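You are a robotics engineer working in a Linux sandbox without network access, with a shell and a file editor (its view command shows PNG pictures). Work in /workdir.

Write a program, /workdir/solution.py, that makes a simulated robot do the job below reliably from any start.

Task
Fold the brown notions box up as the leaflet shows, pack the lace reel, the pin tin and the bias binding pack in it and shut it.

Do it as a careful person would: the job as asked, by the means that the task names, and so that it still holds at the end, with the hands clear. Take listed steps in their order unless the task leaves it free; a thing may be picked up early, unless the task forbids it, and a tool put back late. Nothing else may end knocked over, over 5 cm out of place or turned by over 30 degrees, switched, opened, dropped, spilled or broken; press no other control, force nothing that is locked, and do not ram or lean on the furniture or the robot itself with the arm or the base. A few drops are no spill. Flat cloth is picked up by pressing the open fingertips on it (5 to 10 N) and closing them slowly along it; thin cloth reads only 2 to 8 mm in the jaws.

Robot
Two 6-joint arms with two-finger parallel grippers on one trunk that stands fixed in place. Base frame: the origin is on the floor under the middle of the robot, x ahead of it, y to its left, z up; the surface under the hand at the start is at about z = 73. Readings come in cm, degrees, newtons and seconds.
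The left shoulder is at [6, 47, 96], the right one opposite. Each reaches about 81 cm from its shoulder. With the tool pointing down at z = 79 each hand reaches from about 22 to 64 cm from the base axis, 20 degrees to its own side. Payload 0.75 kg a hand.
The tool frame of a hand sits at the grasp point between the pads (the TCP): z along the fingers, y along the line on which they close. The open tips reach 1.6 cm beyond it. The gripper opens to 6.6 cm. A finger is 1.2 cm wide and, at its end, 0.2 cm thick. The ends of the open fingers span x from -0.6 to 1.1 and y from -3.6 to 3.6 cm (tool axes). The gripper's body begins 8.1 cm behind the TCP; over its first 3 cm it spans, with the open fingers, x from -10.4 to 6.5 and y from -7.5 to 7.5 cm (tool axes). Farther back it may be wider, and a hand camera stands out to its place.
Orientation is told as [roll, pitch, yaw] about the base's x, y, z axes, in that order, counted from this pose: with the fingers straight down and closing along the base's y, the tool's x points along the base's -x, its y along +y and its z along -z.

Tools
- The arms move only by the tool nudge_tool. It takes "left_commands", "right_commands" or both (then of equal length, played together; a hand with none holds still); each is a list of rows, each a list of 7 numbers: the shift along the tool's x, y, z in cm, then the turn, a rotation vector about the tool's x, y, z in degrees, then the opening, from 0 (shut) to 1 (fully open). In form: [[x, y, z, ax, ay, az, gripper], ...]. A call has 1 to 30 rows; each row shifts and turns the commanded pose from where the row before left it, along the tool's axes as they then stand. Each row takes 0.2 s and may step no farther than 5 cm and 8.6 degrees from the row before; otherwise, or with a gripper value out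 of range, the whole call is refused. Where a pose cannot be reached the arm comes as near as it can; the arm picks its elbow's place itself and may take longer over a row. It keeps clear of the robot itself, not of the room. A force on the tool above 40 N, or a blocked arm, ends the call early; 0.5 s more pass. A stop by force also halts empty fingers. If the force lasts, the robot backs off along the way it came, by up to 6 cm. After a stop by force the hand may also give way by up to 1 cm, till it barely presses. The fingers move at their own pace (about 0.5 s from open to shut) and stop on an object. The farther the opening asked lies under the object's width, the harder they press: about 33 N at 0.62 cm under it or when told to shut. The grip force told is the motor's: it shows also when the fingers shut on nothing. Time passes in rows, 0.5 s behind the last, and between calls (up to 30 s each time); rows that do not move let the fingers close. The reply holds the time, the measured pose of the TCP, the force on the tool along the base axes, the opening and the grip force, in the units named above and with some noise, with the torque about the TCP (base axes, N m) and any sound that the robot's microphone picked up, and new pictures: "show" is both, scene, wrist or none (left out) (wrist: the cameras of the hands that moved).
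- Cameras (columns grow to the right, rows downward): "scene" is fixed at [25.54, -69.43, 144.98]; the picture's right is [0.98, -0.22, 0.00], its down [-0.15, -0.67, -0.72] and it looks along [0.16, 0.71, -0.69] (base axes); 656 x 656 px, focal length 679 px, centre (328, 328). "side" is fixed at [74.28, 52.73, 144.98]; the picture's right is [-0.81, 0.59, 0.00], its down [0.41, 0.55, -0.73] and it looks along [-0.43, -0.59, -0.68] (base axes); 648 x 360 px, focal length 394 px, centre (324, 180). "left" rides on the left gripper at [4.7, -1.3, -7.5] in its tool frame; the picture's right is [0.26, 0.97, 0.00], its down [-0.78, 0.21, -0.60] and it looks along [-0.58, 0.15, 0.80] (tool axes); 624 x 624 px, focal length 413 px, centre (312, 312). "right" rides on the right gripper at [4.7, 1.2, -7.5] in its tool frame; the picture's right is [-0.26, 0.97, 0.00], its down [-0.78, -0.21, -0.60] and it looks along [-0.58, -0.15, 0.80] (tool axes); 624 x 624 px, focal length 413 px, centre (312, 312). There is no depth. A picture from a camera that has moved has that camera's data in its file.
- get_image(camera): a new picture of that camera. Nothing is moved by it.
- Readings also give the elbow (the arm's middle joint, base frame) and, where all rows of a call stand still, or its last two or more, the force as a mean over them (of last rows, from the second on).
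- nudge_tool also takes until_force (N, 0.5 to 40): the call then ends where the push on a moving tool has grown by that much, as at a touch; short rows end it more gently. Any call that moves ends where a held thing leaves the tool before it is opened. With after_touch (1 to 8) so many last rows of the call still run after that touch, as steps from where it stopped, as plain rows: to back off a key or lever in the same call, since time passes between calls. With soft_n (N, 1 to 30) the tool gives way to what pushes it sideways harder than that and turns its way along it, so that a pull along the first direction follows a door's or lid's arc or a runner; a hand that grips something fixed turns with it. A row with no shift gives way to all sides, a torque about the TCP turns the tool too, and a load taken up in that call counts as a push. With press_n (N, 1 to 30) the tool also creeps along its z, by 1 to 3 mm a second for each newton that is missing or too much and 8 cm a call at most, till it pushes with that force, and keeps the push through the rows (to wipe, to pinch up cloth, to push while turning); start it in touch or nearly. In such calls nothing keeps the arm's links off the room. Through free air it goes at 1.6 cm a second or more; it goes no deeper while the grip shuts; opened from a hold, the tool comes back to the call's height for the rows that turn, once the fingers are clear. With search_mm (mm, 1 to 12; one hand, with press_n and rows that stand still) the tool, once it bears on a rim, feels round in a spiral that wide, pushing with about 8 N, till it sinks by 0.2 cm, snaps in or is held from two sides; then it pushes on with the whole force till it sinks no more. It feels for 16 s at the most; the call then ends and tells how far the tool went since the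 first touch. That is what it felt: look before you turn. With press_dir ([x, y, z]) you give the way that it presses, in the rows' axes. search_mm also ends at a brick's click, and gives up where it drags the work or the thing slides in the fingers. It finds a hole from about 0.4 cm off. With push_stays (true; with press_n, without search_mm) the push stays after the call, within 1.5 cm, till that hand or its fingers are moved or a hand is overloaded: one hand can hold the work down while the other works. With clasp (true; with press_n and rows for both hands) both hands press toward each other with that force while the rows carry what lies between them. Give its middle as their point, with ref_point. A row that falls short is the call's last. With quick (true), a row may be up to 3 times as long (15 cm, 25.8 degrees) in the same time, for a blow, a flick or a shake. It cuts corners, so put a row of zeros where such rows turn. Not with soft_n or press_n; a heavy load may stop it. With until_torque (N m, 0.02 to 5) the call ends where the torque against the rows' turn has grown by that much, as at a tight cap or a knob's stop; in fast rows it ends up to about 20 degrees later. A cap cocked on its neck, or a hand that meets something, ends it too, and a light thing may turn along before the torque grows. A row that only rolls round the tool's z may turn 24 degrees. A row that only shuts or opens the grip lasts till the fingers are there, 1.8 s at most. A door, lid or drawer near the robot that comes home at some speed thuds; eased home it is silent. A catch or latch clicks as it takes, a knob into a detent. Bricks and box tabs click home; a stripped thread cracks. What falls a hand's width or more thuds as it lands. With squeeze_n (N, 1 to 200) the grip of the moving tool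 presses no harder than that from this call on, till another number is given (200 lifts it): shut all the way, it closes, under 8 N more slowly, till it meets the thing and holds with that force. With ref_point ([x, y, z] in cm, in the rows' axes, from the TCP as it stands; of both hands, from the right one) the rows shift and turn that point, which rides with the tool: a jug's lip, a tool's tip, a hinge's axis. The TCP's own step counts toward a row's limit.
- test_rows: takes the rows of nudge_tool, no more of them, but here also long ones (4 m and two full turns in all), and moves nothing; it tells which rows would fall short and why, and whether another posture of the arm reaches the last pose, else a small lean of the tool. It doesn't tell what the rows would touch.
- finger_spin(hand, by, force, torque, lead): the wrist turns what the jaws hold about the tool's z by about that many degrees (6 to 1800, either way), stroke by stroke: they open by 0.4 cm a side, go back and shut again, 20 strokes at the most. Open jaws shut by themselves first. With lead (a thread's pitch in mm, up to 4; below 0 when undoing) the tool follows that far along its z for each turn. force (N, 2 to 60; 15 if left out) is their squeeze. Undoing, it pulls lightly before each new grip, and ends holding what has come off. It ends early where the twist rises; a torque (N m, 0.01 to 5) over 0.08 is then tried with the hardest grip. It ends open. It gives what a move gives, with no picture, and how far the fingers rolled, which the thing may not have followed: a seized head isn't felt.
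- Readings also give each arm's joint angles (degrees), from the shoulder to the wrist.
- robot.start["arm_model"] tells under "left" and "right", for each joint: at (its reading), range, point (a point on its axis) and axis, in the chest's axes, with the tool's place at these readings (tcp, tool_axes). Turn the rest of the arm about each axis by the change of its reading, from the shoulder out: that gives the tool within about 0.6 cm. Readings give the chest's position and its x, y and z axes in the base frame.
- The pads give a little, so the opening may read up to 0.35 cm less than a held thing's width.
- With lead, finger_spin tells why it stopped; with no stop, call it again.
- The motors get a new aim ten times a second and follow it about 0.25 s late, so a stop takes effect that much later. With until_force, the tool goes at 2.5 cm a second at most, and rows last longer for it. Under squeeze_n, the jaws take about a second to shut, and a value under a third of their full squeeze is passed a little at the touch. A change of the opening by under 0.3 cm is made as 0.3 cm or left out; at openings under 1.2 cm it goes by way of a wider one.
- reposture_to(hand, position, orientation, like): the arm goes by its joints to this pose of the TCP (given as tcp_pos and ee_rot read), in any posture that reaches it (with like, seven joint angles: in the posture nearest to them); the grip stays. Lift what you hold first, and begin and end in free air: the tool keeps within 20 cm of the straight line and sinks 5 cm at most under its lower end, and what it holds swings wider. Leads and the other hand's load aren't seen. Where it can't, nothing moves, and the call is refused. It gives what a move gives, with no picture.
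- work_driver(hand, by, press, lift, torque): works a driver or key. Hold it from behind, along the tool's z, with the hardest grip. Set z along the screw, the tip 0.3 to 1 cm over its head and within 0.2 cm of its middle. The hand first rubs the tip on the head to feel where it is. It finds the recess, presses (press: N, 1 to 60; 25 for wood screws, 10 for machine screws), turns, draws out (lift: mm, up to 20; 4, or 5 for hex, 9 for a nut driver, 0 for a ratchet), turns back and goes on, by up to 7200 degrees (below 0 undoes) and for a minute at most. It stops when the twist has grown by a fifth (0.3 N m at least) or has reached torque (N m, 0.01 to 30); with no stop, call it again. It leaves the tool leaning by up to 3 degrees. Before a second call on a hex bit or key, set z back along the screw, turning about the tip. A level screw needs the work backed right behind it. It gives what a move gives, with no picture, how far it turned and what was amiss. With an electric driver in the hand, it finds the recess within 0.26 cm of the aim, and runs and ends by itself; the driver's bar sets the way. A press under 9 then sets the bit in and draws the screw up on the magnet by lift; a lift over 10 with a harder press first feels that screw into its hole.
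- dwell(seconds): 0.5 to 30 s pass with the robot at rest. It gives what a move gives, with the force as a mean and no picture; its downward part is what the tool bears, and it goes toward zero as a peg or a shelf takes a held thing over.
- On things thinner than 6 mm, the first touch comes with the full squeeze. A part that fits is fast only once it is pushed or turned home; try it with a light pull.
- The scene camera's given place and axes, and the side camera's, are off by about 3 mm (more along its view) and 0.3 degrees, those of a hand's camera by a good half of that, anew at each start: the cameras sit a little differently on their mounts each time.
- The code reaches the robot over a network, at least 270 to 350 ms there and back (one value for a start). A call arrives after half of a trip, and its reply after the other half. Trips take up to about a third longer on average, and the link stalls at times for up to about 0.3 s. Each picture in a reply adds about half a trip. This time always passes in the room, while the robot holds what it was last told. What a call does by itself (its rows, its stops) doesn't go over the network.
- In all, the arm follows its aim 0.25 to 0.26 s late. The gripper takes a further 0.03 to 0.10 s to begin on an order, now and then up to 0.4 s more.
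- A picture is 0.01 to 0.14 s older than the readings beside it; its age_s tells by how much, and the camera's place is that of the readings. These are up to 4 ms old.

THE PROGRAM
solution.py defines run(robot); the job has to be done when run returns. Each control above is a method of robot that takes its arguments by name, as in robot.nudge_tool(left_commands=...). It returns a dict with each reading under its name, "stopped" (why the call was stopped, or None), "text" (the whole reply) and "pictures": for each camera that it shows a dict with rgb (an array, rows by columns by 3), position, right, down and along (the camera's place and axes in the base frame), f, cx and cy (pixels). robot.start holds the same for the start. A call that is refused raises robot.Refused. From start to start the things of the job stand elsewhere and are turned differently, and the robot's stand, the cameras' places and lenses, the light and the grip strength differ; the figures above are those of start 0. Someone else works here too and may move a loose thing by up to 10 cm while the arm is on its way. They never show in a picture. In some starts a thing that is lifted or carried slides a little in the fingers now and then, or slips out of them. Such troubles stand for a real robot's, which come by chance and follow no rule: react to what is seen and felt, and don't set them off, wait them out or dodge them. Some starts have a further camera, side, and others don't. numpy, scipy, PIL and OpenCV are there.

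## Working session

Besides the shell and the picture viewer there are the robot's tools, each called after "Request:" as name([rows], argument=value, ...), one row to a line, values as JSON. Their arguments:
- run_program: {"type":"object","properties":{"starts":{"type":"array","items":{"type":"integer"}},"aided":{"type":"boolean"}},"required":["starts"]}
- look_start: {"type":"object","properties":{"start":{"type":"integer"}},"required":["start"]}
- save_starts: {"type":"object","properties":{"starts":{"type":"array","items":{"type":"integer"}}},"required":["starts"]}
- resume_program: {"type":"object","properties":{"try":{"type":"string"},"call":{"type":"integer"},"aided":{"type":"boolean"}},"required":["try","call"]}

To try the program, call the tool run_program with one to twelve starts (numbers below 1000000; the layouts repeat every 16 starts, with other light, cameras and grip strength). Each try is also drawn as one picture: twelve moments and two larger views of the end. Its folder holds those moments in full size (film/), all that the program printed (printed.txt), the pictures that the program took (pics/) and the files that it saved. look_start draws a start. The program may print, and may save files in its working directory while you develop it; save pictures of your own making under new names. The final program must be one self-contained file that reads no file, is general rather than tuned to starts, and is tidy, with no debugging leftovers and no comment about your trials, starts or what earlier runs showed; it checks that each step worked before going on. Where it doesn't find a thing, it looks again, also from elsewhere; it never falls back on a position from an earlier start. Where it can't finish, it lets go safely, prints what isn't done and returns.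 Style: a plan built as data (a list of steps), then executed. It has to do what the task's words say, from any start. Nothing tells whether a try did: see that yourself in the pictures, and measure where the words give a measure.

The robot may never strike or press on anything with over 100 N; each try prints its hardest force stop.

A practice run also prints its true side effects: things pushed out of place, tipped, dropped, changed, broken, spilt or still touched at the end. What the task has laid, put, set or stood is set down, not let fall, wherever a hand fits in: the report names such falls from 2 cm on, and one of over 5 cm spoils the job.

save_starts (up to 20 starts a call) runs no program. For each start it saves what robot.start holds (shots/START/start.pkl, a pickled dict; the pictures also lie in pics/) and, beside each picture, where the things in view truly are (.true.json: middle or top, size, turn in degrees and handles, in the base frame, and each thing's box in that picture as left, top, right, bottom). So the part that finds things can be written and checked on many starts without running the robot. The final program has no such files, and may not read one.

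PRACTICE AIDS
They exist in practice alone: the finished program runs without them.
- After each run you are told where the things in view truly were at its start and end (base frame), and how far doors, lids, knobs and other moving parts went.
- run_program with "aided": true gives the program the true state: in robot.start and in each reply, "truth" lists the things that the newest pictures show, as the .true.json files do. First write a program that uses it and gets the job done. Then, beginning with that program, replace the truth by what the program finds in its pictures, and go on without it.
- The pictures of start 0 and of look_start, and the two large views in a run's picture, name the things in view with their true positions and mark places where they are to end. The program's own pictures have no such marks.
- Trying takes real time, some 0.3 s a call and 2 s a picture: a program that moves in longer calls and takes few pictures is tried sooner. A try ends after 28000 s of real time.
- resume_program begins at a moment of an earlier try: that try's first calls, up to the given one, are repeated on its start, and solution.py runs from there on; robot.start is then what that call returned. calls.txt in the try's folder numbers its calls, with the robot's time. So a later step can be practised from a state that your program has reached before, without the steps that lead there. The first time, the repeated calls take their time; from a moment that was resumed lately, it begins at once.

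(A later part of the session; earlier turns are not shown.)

Request:
run_program(starts=[6,0,11,13], aided=true)

```text
start 6: the program ran to its end; ended at 692 s after 339 calls; force stops 0; side effects: none; picture: runs/108_start6/film.png
truly, at the start (base frame, cm): brown notions box middle [43.5, -15.4, 73.1], turned 163.0 degrees; lace reel middle [55.2, 22.4, 73.9], turned -66.0 degrees; brown notions box inside top [43.5, -15.5, 73.3], turned 163.0 degrees; pin tin middle [37.2, -50.7, 73.9], turned 96.0 degrees; bias binding pack middle [44.5, 16.5, 73.8], turned 170.0 degrees; brown notions box left lid wing middle [47.9, -35.9, 73.1], turned to 0.0 degrees (shut 90.0, open 0.0); brown notions box lid middle [38.4, -32.7, 73.1], turned to -0.0 degrees (shut 90.0, open 0.0); brown notions box left back ear middle [51.5, -27.4, 73.1], turned to 0.0 degrees (shut 90.0, open 0.0); brown notions box back wall middle [40.9, -24.3, 73.1], turned to -0.0 degrees (shut 90.0, open 0.0); brown notions box lid flap middle [36.0, -40.7, 73.1], turned to 0.0 degrees (shut 90.0, open 0.0); brown notions box left side middle [54.1, -18.5, 73.1], turned to 0.0 degrees (shut 90.0, open 0.0); brown notions box right lid wing middle [28.7, -30.2, 73.1], turned to 0.0 degrees (shut 90.0, open 0.0); brown notions box right front ear middle [35.6, -3.1, 73.1], turned to -0.0 degrees (shut 90.0, open 0.0); brown notions box right back ear middle [30.3, -21.1, 73.1], turned to 0.0 degrees (shut 90.0, open 0.0); brown notions box inner wall middle [47.7, -1.2, 73.1], turned to -0.0 degrees (shut 90.0, open 0.0); brown notions box wall top middle [47.0, -3.8, 73.1], turned to -0.0 degrees (shut 90.0, open 0.0)
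truly, at the end (base frame, cm): brown notions box middle [38.0, 11.4, 73.2], turned -178.0 degrees; lace reel middle [55.2, 22.4, 73.9], turned -66.0 degrees; brown notions box inside top [38.0, 11.3, 73.3], turned -178.0 degrees; pin tin middle [37.2, -50.7, 73.9], turned 96.0 degrees; bias binding pack middle [61.1, 30.8, 73.8], turned 162.0 degrees; brown notions box inner wall middle [37.8, 19.4, 79.6], turned to 31.4 degrees (shut 90.0, open 0.0); brown notions box wall top middle [37.7, 21.0, 77.5], turned to 42.4 degrees (shut 90.0, open 0.0); brown notions box right front ear middle [31.6, 18.3, 76.0], turned to 81.5 degrees (shut 90.0, open 0.0); brown notions box front wall middle [37.8, 19.7, 75.2], turned to 56.2 degrees (shut 90.0, open 0.0); folded red blouse middle [46.8, 41.5, 75.7], turned -89.0 degrees; brown notions box left front ear middle [44.0, 18.6, 76.0], turned to 82.0 degrees (shut 90.0, open 0.0); folded red blouse middle [47.5, 40.7, 73.9], turned -91.0 degrees; brown notions box lid flap middle [38.8, -15.0, 73.2], turned to 1.4 degrees (shut 90.0, open 0.0); brown notions box right side middle [28.9, 11.2, 75.5], turned to 79.9 degrees (shut 90.0, open 0.0); brown notions box right lid wing middle [28.6, -7.3, 73.2], turned to 0.2 degrees (shut 90.0, open 0.0); brown notions box left side middle [47.0, 11.7, 75.5], turned to 81.4 degrees (shut 90.0, open 0.0)
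truly, parts that move: brown notions box left lid wing turns from 90 (shut) to 0 (open) degrees: 0 at the start, 0 to 0.1 on the way, 0.1 at the end; brown notions box lid turns from 90 (shut) to 0 (open) degrees: -0 at the start, -0.4 to 1.2 on the way, -0 at the end; brown notions box left back ear turns from 90 (shut) to 0 (open) degrees: 0 at the start, -13.4 to 155.6 on the way, 82.5 at the end; brown notions box back wall turns from 90 (shut) to 0 (open) degrees: -0 at the start, -2.3 to 0.2 on the way, -0 at the end; brown notions box lid flap turns from 90 (shut) to 0 (open) degrees: 0 at the start, 0 to 1.5 on the way, 1.4 at the end; brown notions box left side turns from 90 (shut) to 0 (open) degrees: 0 at the start, 0 to 143.9 on the way, 81.4 at the end; brown notions box right lid wing turns from 90 (shut) to 0 (open) degrees: 0 at the start, 0 to 0.2 on the way, 0.2 at the end; brown notions box right front ear turns from 90 (shut) to 0 (open) degrees: -0 at the start, -16.2 to 151.7 on the way, 81.5 at the end
. ]
42:find the goods #56 t=97 [ 43.3 -15.8 163. ] [-0.2 -0.4  0. ]
56:get the bias binding pack  #69 t=119 [ 43.3 -15.8 163. ] [-0.2 -0.4  0. ]
69:lay the blank ready #78 t=140 [ 39.7   8.6 178.7] [-0.1 -0.3 -1.3]
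78:lay the blank ready #85 t=155 [ 38.1  10.8 180.3] [-0.  -0.3 -0.7]
85:fold the right side up #104 t=188 [ 38.2  10.9 180.4] [-0.  -0.3 -0.6] RS=21/20
104:fold the right side up #115 t=209 [ 38.2  10.9 180.4] [-0.1 -0.3 -0.6] RS=36/34
115:fold the right side up #122 t=225 [ 38.2  11.1 180.7] [-0.  -0.3 -0.3] RS=67/67
122:fold the right side up #130 t=241 [ 38.3  11.1 180.4] [ 0.  -0.2 -0.6] RS=80/79 RF=-6/-6 RB=-6/-6
130:fold the left side up #147 t=270 [ 38.2  11.1 180.6] [ 0.  -0.3 -0.4] LS=22/19
147:fold the left side up #158 t=291 [ 37.8  11.2 181.6] [ 0.  -0.3 -0.4] LS=26/24
158:fold the left side up #165 t=307 [ 37.7  11.2 181.8] [-0.  -0.3 -0.2] LS=69/68
165:fold the left side up #173 t=324 [ 37.6  11.2 182. ] [ 0.  -0.3 -1. ] LS=82/81 LF=-5/-5 LB=-5
173:fold the right front ear i #180 t=347 [ 37.5  11.3 182.1] [-0.  -0.3 -0.9] RF=80/80
180:fold the left front ear in #186 t=365 [ 37.5  11.3 182.4] [ 0.  -0.3 -0.6] LF=79/79
186:fold the right back ear in #193 t=387 [ 37.4  11.2 182.5] [ 0.  -0.4 -0.5] RB=83/83
193:fold the left back ear in #200 t=413 [ 37.3  11.3 182.9] [ 0.1 -0.4 -1.1] LB=82/83
200:lift the inner wall #216 t=444 [ 37.2  11.3 183.1] [ 0.  -0.4  0.1] IW=13/13
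216:lift the inner wall #227 t=465 [ 37.2  11.3 183. ] [-0.  -0.4  0. ] IW=28/24!
227:fold the front wall up #235 t=486 [ 37.4  11.3 182.8] [-0.  -0.3 -0.2] FW=41/39 IW=31/31
235:crease the wall top #242 t=505 [ 37.4  11.3 182.6] [-0.1 -0.3 -0.4] FW=35/36 WT=35/34 IW=25/25
242:roll the inner wall over #263 t=544 [ 37.4  11.3 182.6] 
roll the inner wall over: the inner wall does not pass the ears
265:roll the inner wall over #286 t=587 [ 37.4  11.3 182.6] 
roll the inner wall over: the inner wall does not pass the ears
288:roll the inner wall over #309 t=631 [ 37.4  11.3 182.6] 
roll the inner wall over: the inner wall does not pass the ears
311:roll the inner wall over #332 t=675 [ 37.4  11.3 182.6] 
roll the inner wall over: the inner wall does not pass the ears
Not done: roll the inner wall over; lock the tabs; set the right back ear square; set the left back ear square; fold the back wall up; crease the right wing; crease the left wing; crease the flap; stand the box ready for packing; pack the lace reel; pack the pin tin; pack the bias binding pack; shut the lid

start 0: the program ran to its end; ended at 476 s after 264 calls; force stops 0; side effects: none; picture: runs/108_start0/film.png
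truly, at the start (base frame, cm): brown notions box middle [44.3, -9.5, 73.1], turned -12.0 degrees; lace reel middle [39.6, 27.9, 73.9], turned -58.0 degrees; brown notions box inside top [44.3, -9.4, 73.3], turned -12.0 degrees; pin tin middle [42.2, -35.8, 73.9], turned -175.0 degrees; bias binding pack middle [36.0, 19.7, 73.8], turned -165.0 degrees; brown notions box front wall middle [42.4, -18.7, 73.1], turned to -0.0 degrees (shut 90.0, open 0.0); brown notions box wall top middle [41.8, -21.3, 73.1], turned to -0.0 degrees (shut 90.0, open 0.0); brown notions box left front ear middle [31.5, -16.6, 73.1], turned to -0.0 degrees (shut 90.0, open 0.0); brown notions box inner wall middle [41.3, -24.0, 73.1], turned to 0.0 degrees (shut 90.0, open 0.0); brown notions box left side middle [33.4, -7.3, 73.1], turned to 0.0 degrees (shut 90.0, open 0.0); brown notions box right front ear middle [53.2, -21.1, 73.1], turned to -0.0 degrees (shut 90.0, open 0.0); brown notions box left lid wing middle [38.2, 10.5, 73.1], turned to 0.0 degrees (shut 90.0, open 0.0); brown notions box right side middle [55.1, -11.8, 73.1], turned to 0.0 degrees (shut 90.0, open 0.0); brown notions box back wall middle [46.2, -0.4, 73.1], turned to -0.0 degrees (shut 90.0, open 0.0); brown notions box left back ear middle [35.3, 1.8, 73.1], turned to 0.0 degrees (shut 90.0, open 0.0); brown notions box lid middle [48.0, 8.2, 73.1], turned to -0.0 degrees (shut 90.0, open 0.0)
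truly, at the end (base frame, cm): brown notions box middle [37.1, -14.4, 73.2], turned -3.0 degrees; lace reel middle [39.2, 34.0, 73.9], turned -49.0 degrees; brown notions box inside top [37.1, -14.3, 73.3], turned -3.0 degrees; pin tin middle [43.0, -37.0, 73.9], turned -177.0 degrees; bias binding pack middle [49.5, 35.0, 73.8], turned 164.0 degrees; brown notions box inner wall middle [36.3, -29.2, 73.2], turned to 0.0 degrees (shut 90.0, open 0.0); brown notions box wall top middle [36.5, -26.5, 73.2], turned to 0.0 degrees (shut 90.0, open 0.0); brown notions box left front ear middle [25.6, -23.4, 73.2], turned to 0.1 degrees (shut 90.0, open 0.0); brown notions box front wall middle [36.6, -23.7, 73.2], turned to 0.0 degrees (shut 90.0, open 0.0); brown notions box right front ear middle [45.8, -24.4, 75.5], turned to -2.5 degrees (shut 90.0, open 0.0); brown notions box left side middle [26.0, -13.9, 73.2], turned to 0.1 degrees (shut 90.0, open 0.0); brown notions box right side middle [46.2, -14.9, 75.5], turned to 79.5 degrees (shut 90.0, open 0.0); folded red blouse middle [46.8, 51.5, 75.7], turned -89.0 degrees; brown notions box lid flap middle [38.4, 12.0, 73.2], turned to 0.1 degrees (shut 90.0, open 0.0); folded red blouse middle [47.5, 50.7, 73.9], turned -91.0 degrees; brown notions box left back ear middle [26.5, -4.6, 73.2], turned to 0.3 degrees (shut 90.0, open 0.0)
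truly, parts that move: brown notions box front wall turns from 90 (shut) to 0 (open) degrees: -0 at the start, -0 to 0.1 on the way, 0 at the end; brown notions box wall top turns from 90 (shut) to 0 (open) degrees: -0 at the start, -0 to 0.1 on the way, 0 at the end; brown notions box left front ear turns from 90 (shut) to 0 (open) degrees: -0 at the start, -0 to 0.1 on the way, 0.1 at the end; brown notions box inner wall turns from 90 (shut) to 0 (open) degrees: 0 at the start, 0 to 0 on the way, 0 at the end; brown notions box left side turns from 90 (shut) to 0 (open) degrees: 0 at the start, 0 to 0.1 on the way, 0.1 at the end; brown notions box right front ear turns from 90 (shut) to 0 (open) degrees: -0 at the start, -11.3 to -0 on the way, -2.5 at the end; brown notions box left lid wing turns from 90 (shut) to 0 (open) degrees: 0 at the start, 0 to 0.2 on the way, 0.2 at the end; brown notions box right side turns from 90 (shut) to 0 (open) degrees: 0 at the start, 0 to 142.8 on the way, 79.5 at the end
 an arm fell short of its aim
   #192 right hand out of reach, approached as far as the arm can: row 2 (row 2: the arm would meet the robot's body; 
186:fold the left side up #192 t=354 [ 36.7 -14.4  -3.4] [-0.4 -0.  -0.4]
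fold the left side up: an arm fell short of its aim
   #201 right hand out of reach, approached as far as the arm can: row 2 (row 2: the arm would meet the robot's body; 
195:fold the left side up #201 t=368 [ 36.7 -14.4  -3.4] [-0.4 -0.  -0.4]
fold the left side up: an arm fell short of its aim
   #210 right hand out of reach, approached as far as the arm can: row 2 (row 2: the arm would meet the robot's body; 
204:fold the left side up #210 t=383 [ 36.7 -14.4  -3.4] [-0.4 -0.  -0.4]
fold the left side up: an arm fell short of its aim
   #219 right hand out of reach, approached as far as the arm can: row 2 (row 2: the arm would meet the robot's body; 
213:fold the left side up #219 t=397 [ 36.6 -14.5  -3.4] [-0.5 -0.1 -0.4]
fold the left side up: an arm fell short of its aim
   #228 right hand out of reach, approached as far as the arm can: row 2 (row 2: the arm would meet the robot's body; 
222:fold the left side up #228 t=412 [ 36.6 -14.4  -3.4] [-0.5 -0.  -0.4]
fold the left side up: an arm fell short of its aim
   #237 right hand out of reach, approached as far as the arm can: row 2 (row 2: the arm would meet the robot's body; 
231:fold the left side up #237 t=426 [ 36.7 -14.4  -3.4] [-0.4 -0.  -0.4]
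fold the left side up: an arm fell short of its aim
   #246 right hand out of reach, approached as far as the arm can: row 2 (row 2: the arm would meet the robot's body; 
240:fold the left side up #246 t=440 [ 36.7 -14.4  -3.4] [-0.4 -0.  -0.4]
fold the left side up: an arm fell short of its aim
   #255 right hand out of reach, approached as far as the arm can: row 2 (row 2: the arm would meet the robot's body; 
249:fold the left side up #255 t=455 [ 36.7 -14.5  -3.4] [-0.4 -0.1 -0.4]
fold the left side up: an arm fell short of its aim
Not done: fold the left side up; fold the right front ear in; fold the left front ear in; fold the right back ear in; fold the left back ear in; lift the inner wall; fold the front wall up; crease the wall top; roll the inner wall over; lock the tabs; set the right back ear square; set the left back ear square; fold the back wall up; crease the right wing; crease the left wing; crease the flap; stand the box ready for packing; pack the lace reel; pack the pin tin; pack the bias binding pack; shut the lid

start 11: the program ran to its end; ended at 724 s after 368 calls; force stops 3, the hardest at 40 N; side effects: none; picture: runs/108_start11/film.png
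truly, at the start (base frame, cm): brown notions box middle [41.5, 4.6, 73.1], turned -34.0 degrees; lace reel middle [48.5, 40.4, 73.9], turned -113.0 degrees; brown notions box inside top [41.6, 4.7, 73.3], turned -34.0 degrees; pin tin middle [56.6, -18.8, 73.9], turned -37.0 degrees; bias binding pack middle [62.7, 37.3, 73.8], turned -102.0 degrees; brown notions box left lid wing middle [43.5, 25.5, 73.1], turned to 0.0 degrees (shut 90.0, open 0.0); brown notions box left back ear middle [37.5, 18.5, 73.1], turned to 0.0 degrees (shut 90.0, open 0.0); brown notions box lid middle [51.7, 19.6, 73.1], turned to -0.0 degrees (shut 90.0, open 0.0); brown notions box back wall middle [46.7, 12.3, 73.1], turned to -0.0 degrees (shut 90.0, open 0.0); brown notions box front wall middle [36.3, -3.1, 73.1], turned to -0.0 degrees (shut 90.0, open 0.0); brown notions box wall top middle [34.8, -5.4, 73.1], turned to -0.0 degrees (shut 90.0, open 0.0); brown notions box inner wall middle [33.3, -7.7, 73.1], turned to 0.0 degrees (shut 90.0, open 0.0); brown notions box lid flap middle [56.3, 26.6, 73.1], turned to 0.0 degrees (shut 90.0, open 0.0); brown notions box left side middle [32.3, 10.8, 73.1], turned to 0.0 degrees (shut 90.0, open 0.0); brown notions box left front ear middle [27.1, 2.9, 73.1], turned to -0.0 degrees (shut 90.0, open 0.0); brown notions box right front ear middle [45.4, -9.5, 73.1], turned to -0.0 degrees (shut 90.0, open 0.0)
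truly, at the end (base frame, cm): brown notions box middle [38.3, -5.4, 73.2], turned 1.0 degrees; lace reel middle [48.5, 40.4, 73.9], turned -113.0 degrees; brown notions box inside top [38.3, -5.3, 73.3], turned 1.0 degrees; pin tin middle [57.0, -21.5, 73.9], turned -40.0 degrees; bias binding pack middle [62.7, 37.0, 73.8], turned -105.0 degrees; brown notions box wall top middle [38.4, -15.4, 77.3], turned to 39.2 degrees (shut 90.0, open 0.0); brown notions box inner wall middle [38.4, -13.2, 78.5], turned to 67.0 degrees (shut 90.0, open 0.0); brown notions box lid flap middle [37.8, 21.0, 73.2], turned to 1.4 degrees (shut 90.0, open 0.0); brown notions box left front ear middle [32.2, -12.6, 76.0], turned to 79.9 degrees (shut 90.0, open 0.0); brown notions box front wall middle [38.4, -13.9, 75.0], turned to 51.3 degrees (shut 90.0, open 0.0); button middle [47.2, -55.7, 85.0], turned 100.0 degrees; brown notions box left lid wing middle [28.0, 12.8, 73.2], turned to 0.9 degrees (shut 90.0, open 0.0); button middle [49.7, -54.9, 85.0], turned 50.0 degrees; button bowl middle [49.0, -57.0, 87.4], turned 0.0 degrees; button middle [47.2, -58.3, 85.0], turned 150.0 degrees; brown notions box lid middle [38.0, 12.7, 73.2], turned to 0.0 degrees (shut 90.0, open 0.0)
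truly, parts that move: brown notions box left lid wing turns from 90 (shut) to 0 (open) degrees: 0 at the start, 0 to 1 on the way, 0.9 at the end; brown notions box left back ear turns from 90 (shut) to 0 (open) degrees: 0 at the start, -16.6 to 154.8 on the way, 82.1 at the end; brown notions box lid turns from 90 (shut) to 0 (open) degrees: -0 at the start, -0.2 to 0.4 on the way, 0 at the end; brown notions box back wall turns from 90 (shut) to 0 (open) degrees: -0 at the start, -2.3 to 0.7 on the way, -0 at the end; brown notions box front wall turns from 90 (shut) to 0 (open) degrees: -0 at the start, -0.1 to 93.6 on the way, 51.3 at the end; brown notions box wall top turns from 90 (shut) to 0 (open) degrees: -0 at the start, -0 to 74 on the way, 39.2 at the end; brown notions box inner wall turns from 90 (shut) to 0 (open) degrees: 0 at the start, -0.1 to 112.6 on the way, 67 at the end; brown notions box lid flap turns from 90 (shut) to 0 (open) degrees: 0 at the start, 0 to 2.1 on the way, 1.4 at the end
e right side up #154 t=282 [ 37.3 -13.8  -4.1] [ 0.2 -0.4 -0.1] RS=68/68
154:fold the right side up #162 t=298 [ 37.1 -13.8  -4.6] [ 0.2 -0.4 -0.6] RS=80/80 RB=-5/-4
162:fold the left side up #175 t=321 [ 37.3 -13.7  -4.1] [ 0.1 -0.3 -0.1] LS=12/5!
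175:fold the left side up #186 t=341 [ 37.6 -13.6  -3.6] [ 0.2 -0.3 -0.6] LS=23/21
186:fold the left side up #198 t=363 [ 38.5 -13.5  -1.7] [ 0.1 -0.4 -0.7] LS=29/28
198:fold the left side up #205 t=380 [ 38.5 -13.5  -1.8] [ 0.3 -0.3  0.2] LS=67/68 LF=3/-1!
205:fold the left side up #213 t=396 [ 38.6 -13.5  -1.6] [ 0.2 -0.4 -0.6] LS=80/80 LF=-5/-6 LB=-6
213:fold the right front ear i #219 t=412 [ 38.5 -13.5  -1.5] [ 0.1 -0.3 -0.5] RF=79/79
219:fold the left front ear in #225 t=433 [ 38.  -13.6  -2.6] [ 0.1 -0.3 -0.6] LF=79/80
225:fold the right back ear in #232 t=459 [ 37.8 -13.8  -3.4] [ 0.2 -0.4 -0.4] RB=81/81
232:fold the left back ear in #239 t=482 [ 37.2 -13.8  -4.5] [ 0.2 -0.3 -0.5] LB=83/83
239:lift the inner wall #255 t=511 [ 37.2 -13.8  -4.5] [ 0.2 -0.3 -0.5] IW=9/11
255:lift the inner wall #266 t=531 [ 37.2 -13.8  -4.6] [ 0.1 -0.3 -0.6] IW=22/21
266:lift the inner wall #277 t=552 [ 37.2 -13.8  -4.5] [ 0.1 -0.3 -0.5] IW=34/32
277:fold the front wall up #285 t=572 [ 37.2 -13.8  -4.5] [ 0.1 -0.3 -0.5] LS=81/78! FW=39/39
285:crease the wall top #292 t=590 [ 37.  -13.9  -4.2] [-0.  -0.4 -0.2] WT=39/38 IW=23/26
292:roll the inner wall over #306 t=620 [ 37.  -13.9  -4.2]  LS=89 RS=89 LF=89 RF=89 FW=90 WT=70 IW=110
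   #319 stopped in row 9 (left hand): the force on the tool passed its limit at 40 N (the readings are from after the 
306:lock the tabs #319 t=647 [38.1 -7.  -0.5] [-0.2 -0.6 -0.5]
lock the tabs: stopped in row 9 (left hand): the force on the tool passed its limit at 40 N (the readings are from after the stop); the commanded pose is now the measured one
   #321 stopped in row 3 (left hand): the force on the tool passed its limit at 40 N (the readings are from after the 
   #323 stopped in row 5 (left hand): the force on the tool passed its limit at 40 N (the readings are from after the 
323:lock the tabs #343 t=682 [38.6 -6.5  1.2] [ 0.5 -1.   1.2] WT=71/67!
343:lock the tabs #361 t=709 [38.7 -6.7  0.8] [ 0.4 -1.   0.8]
Not done: lock the tabs; set the right back ear square; set the left back ear square; fold the back wall up; crease the right wing; crease the left wing; crease the flap; stand the box ready for packing; pack the lace reel; pack the pin tin; pack the bias binding pack; shut the lid

start 13: the program ran to its end; ended at 304 s after 161 calls; force stops 0; side effects: none; picture: runs/108_start13/film.png
truly, at the start (base frame, cm): brown notions box middle [38.1, -4.3, 73.1], turned 35.0 degrees; lace reel middle [40.6, 38.3, 73.9], turned 8.0 degrees; brown notions box inside top [38.0, -4.1, 73.3], turned 35.0 degrees; pin tin middle [31.2, -34.2, 73.9], turned -76.0 degrees; bias binding pack middle [41.6, 29.5, 73.8], turned 83.0 degrees; brown notions box left side middle [29.0, -10.5, 73.1], turned to 0.0 degrees (shut 90.0, open 0.0); brown notions box left front ear middle [34.4, -18.3, 73.1], turned to -0.0 degrees (shut 90.0, open 0.0); brown notions box right lid wing middle [35.9, 16.6, 73.1], turned to 0.0 degrees (shut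 90.0, open 0.0); brown notions box lid middle [27.8, 10.7, 73.1], turned to -0.0 degrees (shut 90.0, open 0.0); brown notions box front wall middle [43.4, -11.9, 73.1], turned to -0.0 degrees (shut 90.0, open 0.0); brown notions box lid flap middle [23.1, 17.5, 73.1], turned to 0.0 degrees (shut 90.0, open 0.0); brown notions box wall top middle [44.9, -14.2, 73.1], turned to -0.0 degrees (shut 90.0, open 0.0); brown notions box left back ear middle [23.7, -2.9, 73.1], turned to 0.0 degrees (shut 90.0, open 0.0); brown notions box inner wall middle [46.4, -16.4, 73.1], turned to -0.0 degrees (shut 90.0, open 0.0); brown notions box right back ear middle [41.9, 9.6, 73.1], turned to 0.0 degrees (shut 90.0, open 0.0); brown notions box back wall middle [32.8, 3.4, 73.1], turned to -0.0 degrees (shut 90.0, open 0.0)
truly, at the end (base frame, cm): brown notions box middle [38.2, -4.0, 73.2], turned 34.0 degrees; lace reel middle [40.6, 38.3, 73.9], turned 8.0 degrees; brown notions box inside top [38.1, -3.9, 73.3], turned 34.0 degrees; pin tin middle [35.4, -38.2, 73.9], turned -56.0 degrees; bias binding pack middle [50.6, 34.9, 73.8], turned 165.0 degrees; brown notions box left front ear middle [34.5, -18.1, 73.2], turned to 0.0 degrees (shut 90.0, open 0.0); brown notions box lid flap middle [23.2, 17.8, 73.2], turned to 0.0 degrees (shut 90.0, open 0.0); brown notions box right lid wing middle [36.0, 16.8, 73.2], turned to 0.0 degrees (shut 90.0, open 0.0); brown notions box lid middle [28.0, 10.9, 73.2], turned to -0.0 degrees (shut 90.0, open 0.0); button bowl middle [44.0, -62.0, 87.4], turned 0.0 degrees; brown notions box left side middle [29.1, -10.3, 73.2], turned to 0.0 degrees (shut 90.0, open 0.0); folded red blouse middle [41.8, 56.5, 75.7], turned -89.0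 degrees; brown notions box inner wall middle [46.6, -16.2, 73.2], turned to 0.0 degrees (shut 90.0, open 0.0); brown notions box wall top middle [45.0, -14.0, 73.2], turned to 0.0 degrees (shut 90.0, open 0.0); folded red blouse middle [42.5, 55.7, 73.9], turned -91.0 degrees; brown notions box front wall middle [43.5, -11.7, 73.2], turned to 0.0 degrees (shut 90.0, open 0.0)
truly, parts that move: brown notions box left side turns from 90 (shut) to 0 (open) degrees: 0 at the start, 0 to 0 on the way, 0 at the end; brown notions box left front ear turns from 90 (shut) to 0 (open) degrees: -0 at the start, -0 to -0 on the way, 0 at the end; brown notions box right lid wing turns from 90 (shut) to 0 (open) degrees: 0 at the start, 0 to 0 on the way, 0 at the end; brown notions box lid turns from 90 (shut) to 0 (open) degrees: -0 at the start, -0 to -0 on the way, -0 at the end; brown notions box front wall turns from 90 (shut) to 0 (open) degrees: -0 at the start, -0 to -0 on the way, 0 at the end; brown notions box lid flap turns from 90 (shut) to 0 (open) degrees: 0 at the start, 0 to 0 on the way, 0 at the end; brown notions box wall top turns from 90 (shut) to 0 (open) degrees: -0 at the start, -0 to -0 on the way, 0 at the end; brown notions box left back ear turns from 90 (shut) to 0 (open) degrees: 0 at the start, 0 to 0 on the way, 0 at the end
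135 [37.7 -3.9 35. ] [-0.4  0.4 -0. ]
get the bias binding pack out of the way: the bias binding pack is not properly in the hand
78:get the bias binding pack  #92 t=164 [37.7 -3.9 35. ] [-0.4  0.4 -0. ]
92:get the bias binding pack  #105 t=189 [37.7 -3.9 35. ] [-0.4  0.4 -0. ]
   #109 left hand out of reach, approached as far as the arm can: row 16 (row 16: the arm would meet the robot's body;
105:lay the blank ready #109 t=198 [37.7 -3.9 35. ] [-0.4  0.4 -0. ]
lay the blank ready: an arm fell short of its aim
   #118 left hand out of reach, approached as far as the arm can: row 2 (row 2: the arm would meet the robot's body; s
113:lay the blank ready #118 t=218 [37.7 -3.9 35. ] [-0.4  0.4 -0. ]
lay the blank ready: an arm fell short of its aim
   #119 left hand out of reach, approached as far as the arm can: row 7 (row 7: the arm would meet the robot's body; s
   #129 left hand out of reach, approached as far as the arm can: row 3 (row 3: the arm would meet the robot's body; s
124:lay the blank ready #129 t=239 [37.8 -3.7 35. ] [-0.4  0.4  0. ]
lay the blank ready: an arm fell short of its aim
   #130 left hand out of reach, approached as far as the arm can: row 7 (row 7: the arm would meet the robot's body; s
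   #140 left hand out of reach, approached as far as the arm can: row 3 (row 3: the arm would meet the robot's body; s
135:lay the blank ready #140 t=261 [37.8 -3.7 34.9] [-0.4  0.4 -0.1]
lay the blank ready: an arm fell short of its aim
   #141 left hand out of reach, approached as far as the arm can: row 7 (row 7: the arm would meet the robot's body; s
   #151 left hand out of reach, approached as far as the arm can: row 2 (row 2: the arm would meet the robot's body; s
146:lay the blank ready #151 t=283 [37.8 -3.8 34.8] [-0.3  0.3  0.8]
lay the blank ready: an arm fell short of its aim
   #152 left hand out of reach, approached as far as the arm can: row 7 (row 7: the arm would meet the robot's body; s
Not done: lay the blank ready; fold the right side up; fold the left side up; fold the right front ear in; fold the left front ear in; fold the right back ear in; fold the left back ear in; lift the inner wall; fold the front wall up; crease the wall top; roll the inner wall over; lock the tabs; set the right back ear square; set the left back ear square; fold the back wall up; crease the right wing; crease the left wing; crease the flap; stand the box ready for packing; pack the lace reel; pack the pin tin; pack the bias binding pack; shut the lid
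```

```bash
cd /workdir; cat tmp/o1 | cut -c1-400; grep -h "body" runs/108_start0/calls.txt runs/108_start0/printed.txt | head -2 | cut -c1-300; echo; awk '$1>=176 && $1<=193' runs/108_start0/trace.txt | cut -c1-170; echo; awk '$1>=105 && $1<=119' runs/108_start13/trace.txt | cut -c1-170; head -12 runs/108_start13/printed.txt | cut -c1-150
```

```text
6 bias [61. 30.] clear 9.1; The box is folded, packed and shut.
   t=853 {'fold the right back ear in': (1.8, 'd405', 'd405'), 'lock the tabs': (1.7, 'plate', 'plate'), 'set the right back ear square': (0.4, 'plate', 'plate'), 'shut the lid': (0.4, 'plate', 'plate')}
0 lace [40. 34.] clear 3.4; pin  [ 43. -37.] clear 2.7; bias [50. 35.] clear 3.1; The box is folded, packed and shut.
   t=890 {'fold the left back ear in': (1.5, 'd405', 'd405'), 'lock the tabs': (1.7, 'plate', 'plate'), 'set the right back ear square': (0.4, 'plate', 'plate'), 'set the left back ear square': (2.1, 'd405', 'd405'), 'shut the lid': (0.4, 'plate', 'plate')}
11 pin  [ 57. -22.] clear 2.7; The box is folded, packed and shut.
   t=850 {'fold the left back ear in': (1.5, 'd405', 'd405'), 'lock the tabs': (1.7, 'plate', 'plate'), 'set the right back ear square': (0.4, 'plate', 'plate'), 'set the left back ear square': (2.1, 'd405', 'd405'), 'shut the lid': (0.4, 'plate', 'plate')}
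13 pin  [ 35. -38.] clear 2.9; bias [50. 35.] clear 3.1; The box is folded, packed and shut.
   t=877 {'fold the left back ear in': (1.5, 'd405', 'd405'), 'lock the tabs': (1.7, 'plate', 'plate'), 'set the right back ear square': (0.4, 'plate', 'plate'), 'set the left back ear square': (2.1, 'd405', 'd405'), 'shut the lid': (0.4, 'plate', 'plate')}
   #183 right hand out of reach, approached as far as the arm can: row 2 (row 2: the arm would meet the robot's body; 
   #192 right hand out of reach, approached as far as the arm can: row 2 (row 2: the arm would meet the robot's body; 

176 fold the right r rows=7 pn= tip=[ 41.7  -21.3   86.24] off=[0.04 0.1  0.13] rot=[ 0.2  0.4 -0. ] F=[ 7.  7. -2.] w=6.59 g=0.0  
178 fold the left  r rows=4 pn= tip=[ 26.84 -20.51  87.15] off=[0.18 0.18 0.1 ] rot=[-0.1 -0.1  0. ] F=[ 7.  9. -4.] w=6.59 g=0.2  
180 fold the left  r rows=5 pn= tip=[ 25.82 -16.1   74.8 ] off=[-0.14 -0.29 -0.06] rot=[-0.4  0.  -0.1] F=[-4. -6.  4.] w=6.59 g=0.0  
181 fold the left  r rows=2 pn= tip=[ 25.82 -16.04  73.61] off=[-0.14 -0.22 -0.05] rot=[-0.5  0.2 -0.1] F=[-5. -8.  4.] w=6.59 g=0.1  
182 fold the left  r rows=5 pn=5.0 tip=[ 25.87 -15.96  73.32] off=[-0.09 -0.15 -0.34] rot=[-0.4  0.1 -0.7] F=[ -6. -10.   9.] w=6.55 g=0.1  
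183 fold the left  r rows=7 pn=3.0 tip=[ 26.12 -15.62  73.07] off=[ 0.22  0.18 -0.58] rot=[ 0.2  1.6 -0.3] F=[3. 6. 3.] w=6.59 g=0.2  
184 fold the left  r rows=8 pn= tip=[ 25.94 -15.38  76.33] off=[-0.05  0.21  0.26] rot=[ 0.5 -0.8  0.3] F=[ 5.  8. -7.] w=6.59 g=0.1  
185 fold the left  r rows=7 pn= tip=[ 25.64 -15.63  92.18] off=[-0.34 -0.03  0.18] rot=[ 0.4 -0.4  0.5] F=[ 1.  0. -6.] w=6.59 g=0.1  
186 fold the left  r rows=0 pn= tip=[ 25.84 -15.76  91.86] off=[-0.13 -0.14 -0.14] rot=[-0.2 -0.   0.1] F=[-5. -8. -1.] w=6.59 g=0.0  
187 fold the left  r rows=3 pn= tip=[ 26.75 -20.67  87.09] off=[0.13 0.06 0.03] rot=[ 0.  -0.1  0.1] F=[ 6.  8. -3.] w=6.59 g=0.1  
189 fold the left  r rows=5 pn= tip=[ 25.75 -16.12  74.59] off=[-0.2  -0.31 -0.27] rot=[-0.4  0.2 -0.3] F=[-4. -6.  3.] w=6.59 g=0.0  
190 fold the left  r rows=2 pn= tip=[ 25.75 -16.07  73.45] off=[-0.2  -0.26 -0.21] rot=[-0.4  0.1 -0.2] F=[-5. -7.  5.] w=6.59 g=0.0  
191 fold the left  r rows=5 pn=5.0 tip=[ 25.8  -16.03  73.31] off=[-0.15 -0.22 -0.35] rot=[-0.3  0.2 -0.5] F=[-4. -6.  4.] w=6.57 g=0.1  
192 fold the left  r rows=7 pn=3.0 tip=[ 26.16 -15.68  73.07] off=[ 0.25  0.12 -0.59] rot=[ 0.1  1.4 -0.7] F=[2. 4. 4.] w=6.57 g=0.0  
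193 fold the left  r rows=8 pn= tip=[ 25.98 -15.4   76.22] off=[-0.02  0.26  0.16] rot=[ 0.4 -0.3  0.5] F=[ 4.  8. -6.] w=6.59 g=0.1  

106 lay the blank  l rows=2 pn= tip=[45.16 36.38 81.87] off=[-0.17  0.11 -0.13] rot=[ 0.1  0.4 -0.1] F=[ 1. -1. -6.] w=6.6 g=0.0  
107 lay the blank  l rows=8 pn= tip=[23.81 16.75 85.88] off=[ 0.    0.08 -0.18] rot=[ 0.  -0.2 -0.1] F=[ 4. -8. -4.] w=6.6 g=0.1  
109 lay the blank  l rows=17 pn= tip=[26.98 12.4  76.17] off=[0.3  0.22 1.59] rot=[ 0.9 -0.7  0. ] F=[ 1. -2.  3.] w=6.6 g=0.1  
110 lay the blank  l rows=8 pn= tip=[25.74 13.04 78.88] off=[-0.12 -0.15  0.04] rot=[-0.1  0.1 -0.5] F=[ 4. -6. -7.] w=6.6 g=0.1  
111 lay the blank  l rows=6 pn= tip=[25.61 13.11 92.1 ] off=[-0.25 -0.07  0.1 ] rot=[-0.2  0.3 -0.8] F=[ 1. -2. -7.] w=6.6 g=0.0  
112 lay the blank  l rows=0 pn= tip=[25.83 13.27 91.89] off=[-0.03  0.06 -0.11] rot=[0.3 0.2 0. ] F=[-3.  6. -1.] w=6.6 g=0.1  
113 lay the blank  r rows=8 pn= tip=[ 29.83 -33.01 100.2 ] off=[-0.17 -0.   -0.2 ] rot=[-0.2  0.2 -0.4] F=[ 1.  0. -6.] w=6.6 g=0.0  
114 lay the blank  l rows=8 pn= tip=[23.72 16.71 85.93] off=[-0.05  0.03 -0.13] rot=[-0.   0.1  0. ] F=[-4.  6.  0.] w=6.6 g=0.0  
116 lay the blank  l rows=17 pn= tip=[26.71 12.28 74.67] off=[0.02 0.13 0.1 ] rot=[0.6 0.  0.1] F=[-2.  2.  4.] w=6.6 g=0.0  
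117 lay the blank  r rows=12 pn= tip=[40.7  -7.74 74.38] off=[-0.13 -0.19 -0.16] rot=[-0.3  0.1 -0.1] F=[-6. -7.  4.] w=6.6 g=0.1  
118 lay the blank  l rows=24 pn= tip=[26.81 12.24 73.73] off=[-11.14   6.58   0.15] rot=[-2. -2. 35.] F=[-4.  7. 10.] w=6.57 g=0.1  
118 lay the blank  r rows=24 pn= tip=[40.78 -7.62 73.64] off=[ 3.09 10.81  0.1 ] rot=[ 2.1 -2.1 35.1] F=[-7. -7. 15.] w=6.57 g=0.1  
119 lay the blank  l rows=8 pn= tip=[26.66 12.11 74.31] off=[ 0.93 -0.92 -2.11] rot=[-0.4 -0.1 -0.2] F=[ 4. -6. -9.] w=6.6 g=0.1  
0:find the blank #42 t=72 [37.7 -3.9 35. ] [-0.4  0.4 -0. ]
42:find the goods #55 t=95 [37.7 -3.9 35. ] [-0.4  0.4 -0. ]
55:get the pin tin out of the #68 t=117 [37.7 -3.9 35. ] [-0.4  0.4 -0. ]
68:get the bias binding pack  #75 t=135 [37.7 -3.9 35. ] [-0.4  0.4 -0. ]
get the bias binding pack out of the way: the bias binding pack is not properly in the hand
78:get the bias binding pack  #92 t=164 [37.7 -3.9 35. ] [-0.4  0.4 -0. ]
92:get the bias binding pack  #105 t=189 [37.7 -3.9 35. ] [-0.4  0.4 -0. ]
   #109 left hand out of reach, approached as far as the arm can: row 16 (row 16: the arm would meet the robot's body;
105:lay the blank ready #109 t=198 [37.7 -3.9 35. ] [-0.4  0.4 -0. ]
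lay the blank ready: an arm fell short of its aim
   #118 left hand out of reach, approached as far as the arm can: row 2 (row 2: the arm would meet the robot's body; s
113:lay the blank ready #118 t=218 [37.7 -3.9 35. ] [-0.4  0.4 -0. ]
```

```bash
cd /workdir; awk '$1>=242 && $1<=264' runs/108_start6/trace.txt | cut -c1-150; echo; awk '$1>=292 && $1<=323' runs/108_start11/trace.txt | cut -c1-170; echo; awk '$1>=300 && $1<=324' runs/102_start5/trace.txt | grep roll | cut -c1-150
```

```text
243 roll the inner l rows=17 pn= tip=[42.24 26.73 81.44] off=[-0.    0.1   0.09] rot=[ 0.4 -0.2 -0.3] F=[3. 0. 4.] w=6.55 g=0.0  
244 roll the inner l rows=7 pn= tip=[42.22 22.91 78.53] off=[-0.18  0.08  0.07] rot=[ 0.4  0.2 -0.1] F=[-7.  3.  5.] w=6.55 g=0.0  
245 roll the inner l rows=17 pn= tip=[42.5  16.85 78.25] off=[-0.18  0.06 -0.  ] rot=[-0.1  0.2  0. ] F=[-0.  2. -6.] w=4.79 g=0.5  
246 roll the inner l rows=8 pn= tip=[42.76 16.45 78.05] off=[0.05 0.06 0.78] rot=[-0.4 -0.1 -0.5] F=[-14.  13.  19.] w=4.31 g=0.1  
247 roll the inner l rows=4 pn= tip=[42.42 15.9  78.55] off=[-0.29 -0.19  0.15] rot=[-0.3 -0.1 -0.5] F=[-0.  2. -6.] w=4.92 g=0.0  
248 roll the inner l rows=3 pn= tip=[42.53 15.47 78.6 ] off=[-0.19 -0.61  1.33] rot=[-0.8 -0.4 -0.2] F=[-5.  4. 25.] w=4.94 g=0.1  
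249 roll the inner l rows=4 pn= tip=[42.38 15.89 79.08] off=[-0.33 -0.21  0.09] rot=[ 0.2  0.2 -0.3] F=[ 0.  0. -6.] w=4.92 g=0.1  
250 roll the inner l rows=4 pn= tip=[42.54 14.9  79.16] off=[-0.19 -1.15  1.59] rot=[-1.2 -0.8 -0.1] F=[-3.  0. 24.] w=5.22 g=0.1  
251 roll the inner l rows=5 pn= tip=[42.47 15.98 79.5 ] off=[-0.23 -0.11 -0.05] rot=[ 0.1  0.4 -0.5] F=[ 1.  1. -8.] w=5.24 g=1.1  
252 roll the inner l rows=4 pn= tip=[42.56 14.95 79.43] off=[-0.17 -1.16  1.45] rot=[-1.1 -0.8 -0.5] F=[-2.  1. 24.] w=5.24 g=1.2  
253 roll the inner l rows=5 pn= tip=[42.47 15.93 79.89] off=[-0.23 -0.21  0.08] rot=[ 0.2  0.2 -0.5] F=[-0.  1. -7.] w=5.24 g=0.7  
254 roll the inner l rows=4 pn= tip=[42.57 15.34 79.56] off=[-0.14 -0.87  1.25] rot=[-1.2 -0.7 -0.7] F=[-3.  2. 21.] w=5.49 g=0.0  
255 roll the inner l rows=4 pn= tip=[42.54 16.01 79.95] off=[-0.16 -0.23  0.01] rot=[ 0.1  0.1 -0.2] F=[ 7. -2. -6.] w=5.57 g=0.7  
256 roll the inner l rows=4 pn= tip=[42.53 15.48 79.68] off=[-0.18 -0.85  1.14] rot=[-0.9 -0.7 -0.7] F=[-3.  2. 20.] w=5.57 g=0.3  
257 roll the inner l rows=4 pn= tip=[42.51 16.17 80.14] off=[-0.19 -0.17  0.07] rot=[-0.  -0.  -0.2] F=[ 8. -3. -8.] w=5.57 g=0.5  
258 roll the inner l rows=4 pn= tip=[42.42 16.35 78.6 ] off=[-0.27 -0.11 -0.1 ] rot=[ 0.2  0.2 -0.4] F=[ 1. -0.  5.] w=5.89 g=0.4  
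259 roll the inner l rows=2 pn= tip=[42.41 16.38 78.94] off=[-0.28 -0.08 -0.05] rot=[ 0.3  0.3 -0.3] F=[ 6. -1. -8.] w=5.87 g=0.8  
260 roll the inner l rows=3 pn= tip=[42.41 16.28 78.32] off=[-0.29 -0.03 -0.13] rot=[ 0.2  0.2 -0.1] F=[ 0.  1. -5.] w=5.59 g=0.7  
261 roll the inner l rows=2 pn= tip=[42.33 16.16 78.62] off=[-0.37 -0.15 -0.1 ] rot=[ 0.2  0.3 -0.3] F=[-0.  3. -6.] w=5.62 g=1.4  
262 roll the inner l rows=3 pn= tip=[42.33 16.01 78.18] off=[-0.38 -0.19  0.  ] rot=[0.  0.2 0.1] F=[-3.  2.  1.] w=5.6 g=0.6  
263 roll the inner l rows=2 pn= tip=[42.32 15.88 78.6 ] off=[-0.38 -0.31  0.01] rot=[-0.   0.2 -0.4] F=[ 2.  0. -7.] w=5.6 g=1.4  
264 roll the inner l rows=8 pn= tip=[42.63 17.86 81.07] off=[-0.01  0.04 -0.03] rot=[-0.1 -0.2 -0.3] F=[ 9. -4. -6.] w=6.59 g=0.0  

293 roll the inner r rows=13 pn= tip=[ 41.34 -28.98  81.64] off=[-0.06 -0.09  0.  ] rot=[-0.4 -0.1  0.1] F=[1. 0. 4.] w=6.6 g=0.0  
294 roll the inner r rows=7 pn= tip=[ 41.58 -25.44  78.41] off=[-0.07 -0.02 -0.01] rot=[-0.3 -0.2  0.1] F=[-5. -2.  3.] w=6.6 g=0.2  
295 roll the inner r rows=17 pn= tip=[ 41.95 -19.45  78.13] off=[-0.13  0.05 -0.05] rot=[-0.   0.3 -0.3] F=[ 0. -4. -4.] w=4.85 g=1.7  
296 roll the inner r rows=7 pn= tip=[ 42.17 -19.11  77.92] off=[0.07 0.02 0.64] rot=[ 0.5 -0.   0.4] F=[-11. -10.  18.] w=4.3 g=0.2  
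297 roll the inner r rows=3 pn= tip=[ 42.07 -18.64  78.36] off=[-0.07  0.21  0.1 ] rot=[ 0.2 -0.1 -0. ] F=[ 1. -2. -5.] w=4.93 g=0.8  
298 roll the inner r rows=3 pn= tip=[ 42.1  -18.58  77.54] off=[-0.03  0.27  0.33] rot=[ 0.3 -0.2  0.7] F=[-3. -4. 12.] w=4.91 g=0.1  
299 roll the inner r rows=3 pn= tip=[ 42.07 -18.56  78.01] off=[-0.07  0.3   0.08] rot=[-0.1 -0.1 -0.1] F=[ 1. -1. -6.] w=4.94 g=1.0  
300 roll the inner r rows=3 pn= tip=[ 42.04 -18.73  77.1 ] off=[-0.09  0.14  0.04] rot=[ 0.2 -0.   0.2] F=[-6. -5.  6.] w=4.9 g=0.1  
301 roll the inner r rows=2 pn= tip=[ 41.94 -18.56  77.66] off=[-0.18  0.31  0.15] rot=[ 0.1 -0.1  0.3] F=[ 4.  1. -4.] w=4.77 g=2.8  
302 roll the inner r rows=3 pn= tip=[ 42.07 -18.85  76.89] off=[-0.06  0.11  0.09] rot=[ 0.1 -0.1  0.2] F=[-7. -7.  6.] w=4.49 g=0.7  
303 roll the inner r rows=2 pn= tip=[ 42.06 -18.7   77.41] off=[-0.07  0.26  0.12] rot=[ 0.2 -0.   0.2] F=[ 2.  0. -6.] w=4.54 g=2.4  
304 roll the inner r rows=3 pn= tip=[ 42.07 -18.96  76.59] off=[-0.04  0.09  0.11] rot=[0.1 0.2 0.1] F=[-6. -6.  6.] w=4.26 g=1.1  
305 roll the inner r rows=7 pn= tip=[ 42.18 -19.82  75.39] off=[0.12 0.18 0.44] rot=[ 0.4 -0.4  0.3] F=[ 0. -2.  9.] w=2.46 g=3.7  
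306 roll the inner r rows=10 pn= tip=[ 42.1  -20.56  74.81] off=[ 0.11  0.28 -0.04] rot=[ 0.2 -0.1  0.3] F=[7. 5. 4.] w=0.83 g=25.6  
307 lock the tabs l rows=8 pn= tip=[39.33 12.44 83.61] off=[ 0.07 -0.11  0.6 ] rot=[-0.6 -0.3 -0.2] F=[-1. -0. -8.] w=6.6 g=0.0  
308 lock the tabs l rows=0 pn= tip=[39.25 12.53 83.06] off=[ 0.   -0.04  0.06] rot=[-0.2  0.  -0.2] F=[ 2. -2.  4.] w=6.6 g=0.1  
309 lock the tabs r rows=10 pn= tip=[ 43.48 -13.28  74.86] off=[-0.01 -0.18  0.01] rot=[-0.2  0.4 -0.3] F=[-8. -7. 10.] w=0.83 g=25.4  
310 lock the tabs l rows=23 pn= tip=[31.54 -9.07 82.42] off=[-0.05  0.08 -0.  ] rot=[0.1 0.1 0.2] F=[0. 3. 4.] w=6.6 g=0.1  
312 lock the tabs l rows=3 pn= tip=[ 31.58 -13.24  80.37] off=[-0.09  0.13 -0.05] rot=[0.2 0.2 0.1] F=[-5. 13.  2.] w=0.0 g=20.5  
313 lock the tabs l rows=3 pn= tip=[ 31.6  -13.32  78.76] off=[-0.07  0.05 -0.06] rot=[0.3 0.3 0.2] F=[-2.  7.  3.] w=0.0 g=19.8  
314 lock the tabs r rows=4 pn= tip=[ 43.51 -13.24  74.85] off=[ 0.02 -0.13  0.  ] rot=[-0.2  0.4 -0.2] F=[-1. -2. 11.] w=0.86 g=11.4  
315 lock the tabs l rows=4 pn= tip=[ 31.57 -13.54  78.16] off=[-0.09 -0.15 -0.16] rot=[-0.2 -0.1 -0.3] F=[-2.  4. 15.] w=0.0 g=19.9  
316 lock the tabs l rows=4 pn= tip=[ 31.59 -13.56  78.08] off=[-0.08 -0.17 -0.25] rot=[-0.3 -0.1 -0.1] F=[-2.  3. 23.] w=0.0 g=21.2  
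317 lock the tabs l rows=4 pn= tip=[ 31.61 -13.57  78.07] off=[-0.05 -0.18 -0.25] rot=[-0.1 -0.1 -0.4] F=[-4. 10. 30.] w=0.0 g=21.0  
318 lock the tabs r rows=7 pn= tip=[ 43.49 -13.29  73.2 ] off=[ 0.   -0.19 -0.65] rot=[-0.3  0.3 -0.4] F=[-1. -2. 17.] w=0.9 g=10.2  
319 lock the tabs l rows=10 pn= tip=[ 31.36 -11.62  78.45] off=[-0.3  -6.28 -3.94] rot=[1.7 0.8 0.2] F=[-4. 13.  2.] w=0.0 g=22.0 stopped in row 9 (left hand): the force 
320 lock the tabs r rows=2 pn= tip=[ 43.19 -12.79  73.29] off=[-0.3   0.31 -0.56] rot=[ 0.   0.3 -0.7] F=[1. 3. 8.] w=1.01 g=9.4  
321 lock the tabs l rows=3 pn= tip=[30.99 -9.79 78.68] off=[ 0.75  0.4  -2.16] rot=[1.9 0.3 0.4] F=[-0.  2. -0.] w=0.0 g=21.9 stopped in row 3 (left hand): the force  
322 lock the tabs r rows=2 pn= tip=[ 42.57 -12.03  73.38] off=[-0.92  1.07 -0.47] rot=[ 0.3  0.4 -0.3] F=[-5. -0.  8.] w=1.16 g=10.6  
323 lock the tabs l rows=6 pn= tip=[31.17 -9.27 79.41] off=[  0.2    0.45 -12.55] rot=[ 2.9  0.8 -0. ] F=[ 1. -3.  1.] w=0.0 g=20.1 stopped in row 5 (left hand): the forc

310 roll the inner r rows=12 pn= tip=[ 42.62 -29.3   81.54] off=[-0.09 -0.09  0.02] rot=[-0.2 -0.2  0.1] F=[ 3. -0.  4.] w=6.6 g=0.0  
311 roll the inner r rows=7 pn= tip=[ 42.69 -25.57  78.4 ] off=[-0.16  0.05 -0.04] rot=[-0.2 -0.2  0.5] F=[-4. -2.  4.] w=6.6 g=0.1  
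312 roll the inner r rows=17 pn= tip=[ 42.77 -19.56  78.06] off=[-0.31  0.06 -0.17] rot=[0.1 0.4 0.1] F=[-2. -4. -4.] w=4.77 g=1.7  
313 roll the inner r rows=8 pn= tip=[ 43.12 -19.22  77.99] off=[0.01 0.   0.72] rot=[ 0.3 -0.2  0.9] F=[-13. -11.  21.] w=4.32 g=0.1  
314 roll the inner r rows=3 pn= tip=[ 42.96 -18.74  78.39] off=[-0.16  0.19  0.05] rot=[ 0.1 -0.   0.1] F=[ 1. -2. -6.] w=4.95 g=0.1  
315 roll the inner r rows=3 pn= tip=[ 43.02 -18.63  77.67] off=[-0.09  0.29  0.43] rot=[ 0.2 -0.2  0.9] F=[-2. -4. 16.] w=4.98 g=1.0  
316 roll the inner r rows=3 pn= tip=[ 42.96 -18.67  78.1 ] off=[-0.16  0.26  0.03] rot=[ 0.  -0.1  0.3] F=[ 5.  1. -6.] w=4.98 g=0.6  
317 roll the inner r rows=3 pn= tip=[ 42.87 -18.82  77.05] off=[-0.24  0.12 -0.09] rot=[-0.   0.1 -0.1] F=[-6. -6.  5.] w=4.95 g=0.1  
318 roll the inner r rows=2 pn= tip=[ 42.82 -18.7   77.34] off=[-0.29  0.25 -0.11] rot=[-0.2  0.1  0.3] F=[ 0. -1. -6.] w=4.98 g=1.3  
319 roll the inner r rows=3 pn= tip=[ 42.85 -18.86  76.8 ] off=[-0.26  0.16 -0.05] rot=[-0.2  0.   0.4] F=[-8. -8.  4.] w=4.59 g=0.6  
320 roll the inner r rows=2 pn= tip=[ 42.85 -18.73  77.22] off=[-0.26  0.29  0.02] rot=[-0.1  0.   0.4] F=[ 2.  0. -6.] w=4.65 g=2.2  
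321 roll the inner r rows=3 pn= tip=[ 42.89 -18.99  76.51] off=[-0.21  0.13 -0.  ] rot=[-0.1  0.2  0.2] F=[-7. -7.  6.] w=4.38 g=0.7  
322 roll the inner r rows=7 pn= tip=[ 43.19 -20.12  75.26] off=[ 0.11 -0.03  0.3 ] rot=[-0.1 -0.4  0.2] F=[-2. -2. -0.] w=2.19 g=2.8 stopped in row 7 
323 roll the inner l rows=2 pn= tip=[39.2  12.22 73.5 ] off=[ 0.22 -0.04 -0.02] rot=[-0.5  0.1  1.4] F=[-2.  4. 18.] w=6.6 g=0.1  
324 roll the inner r rows=10 pn= tip=[ 43.53 -20.65  75.23] off=[0.47 0.26 0.38] rot=[ 0.7 -0.8  0.4] F=[9. 6. 1.] w=0.84 g=26.7  
```

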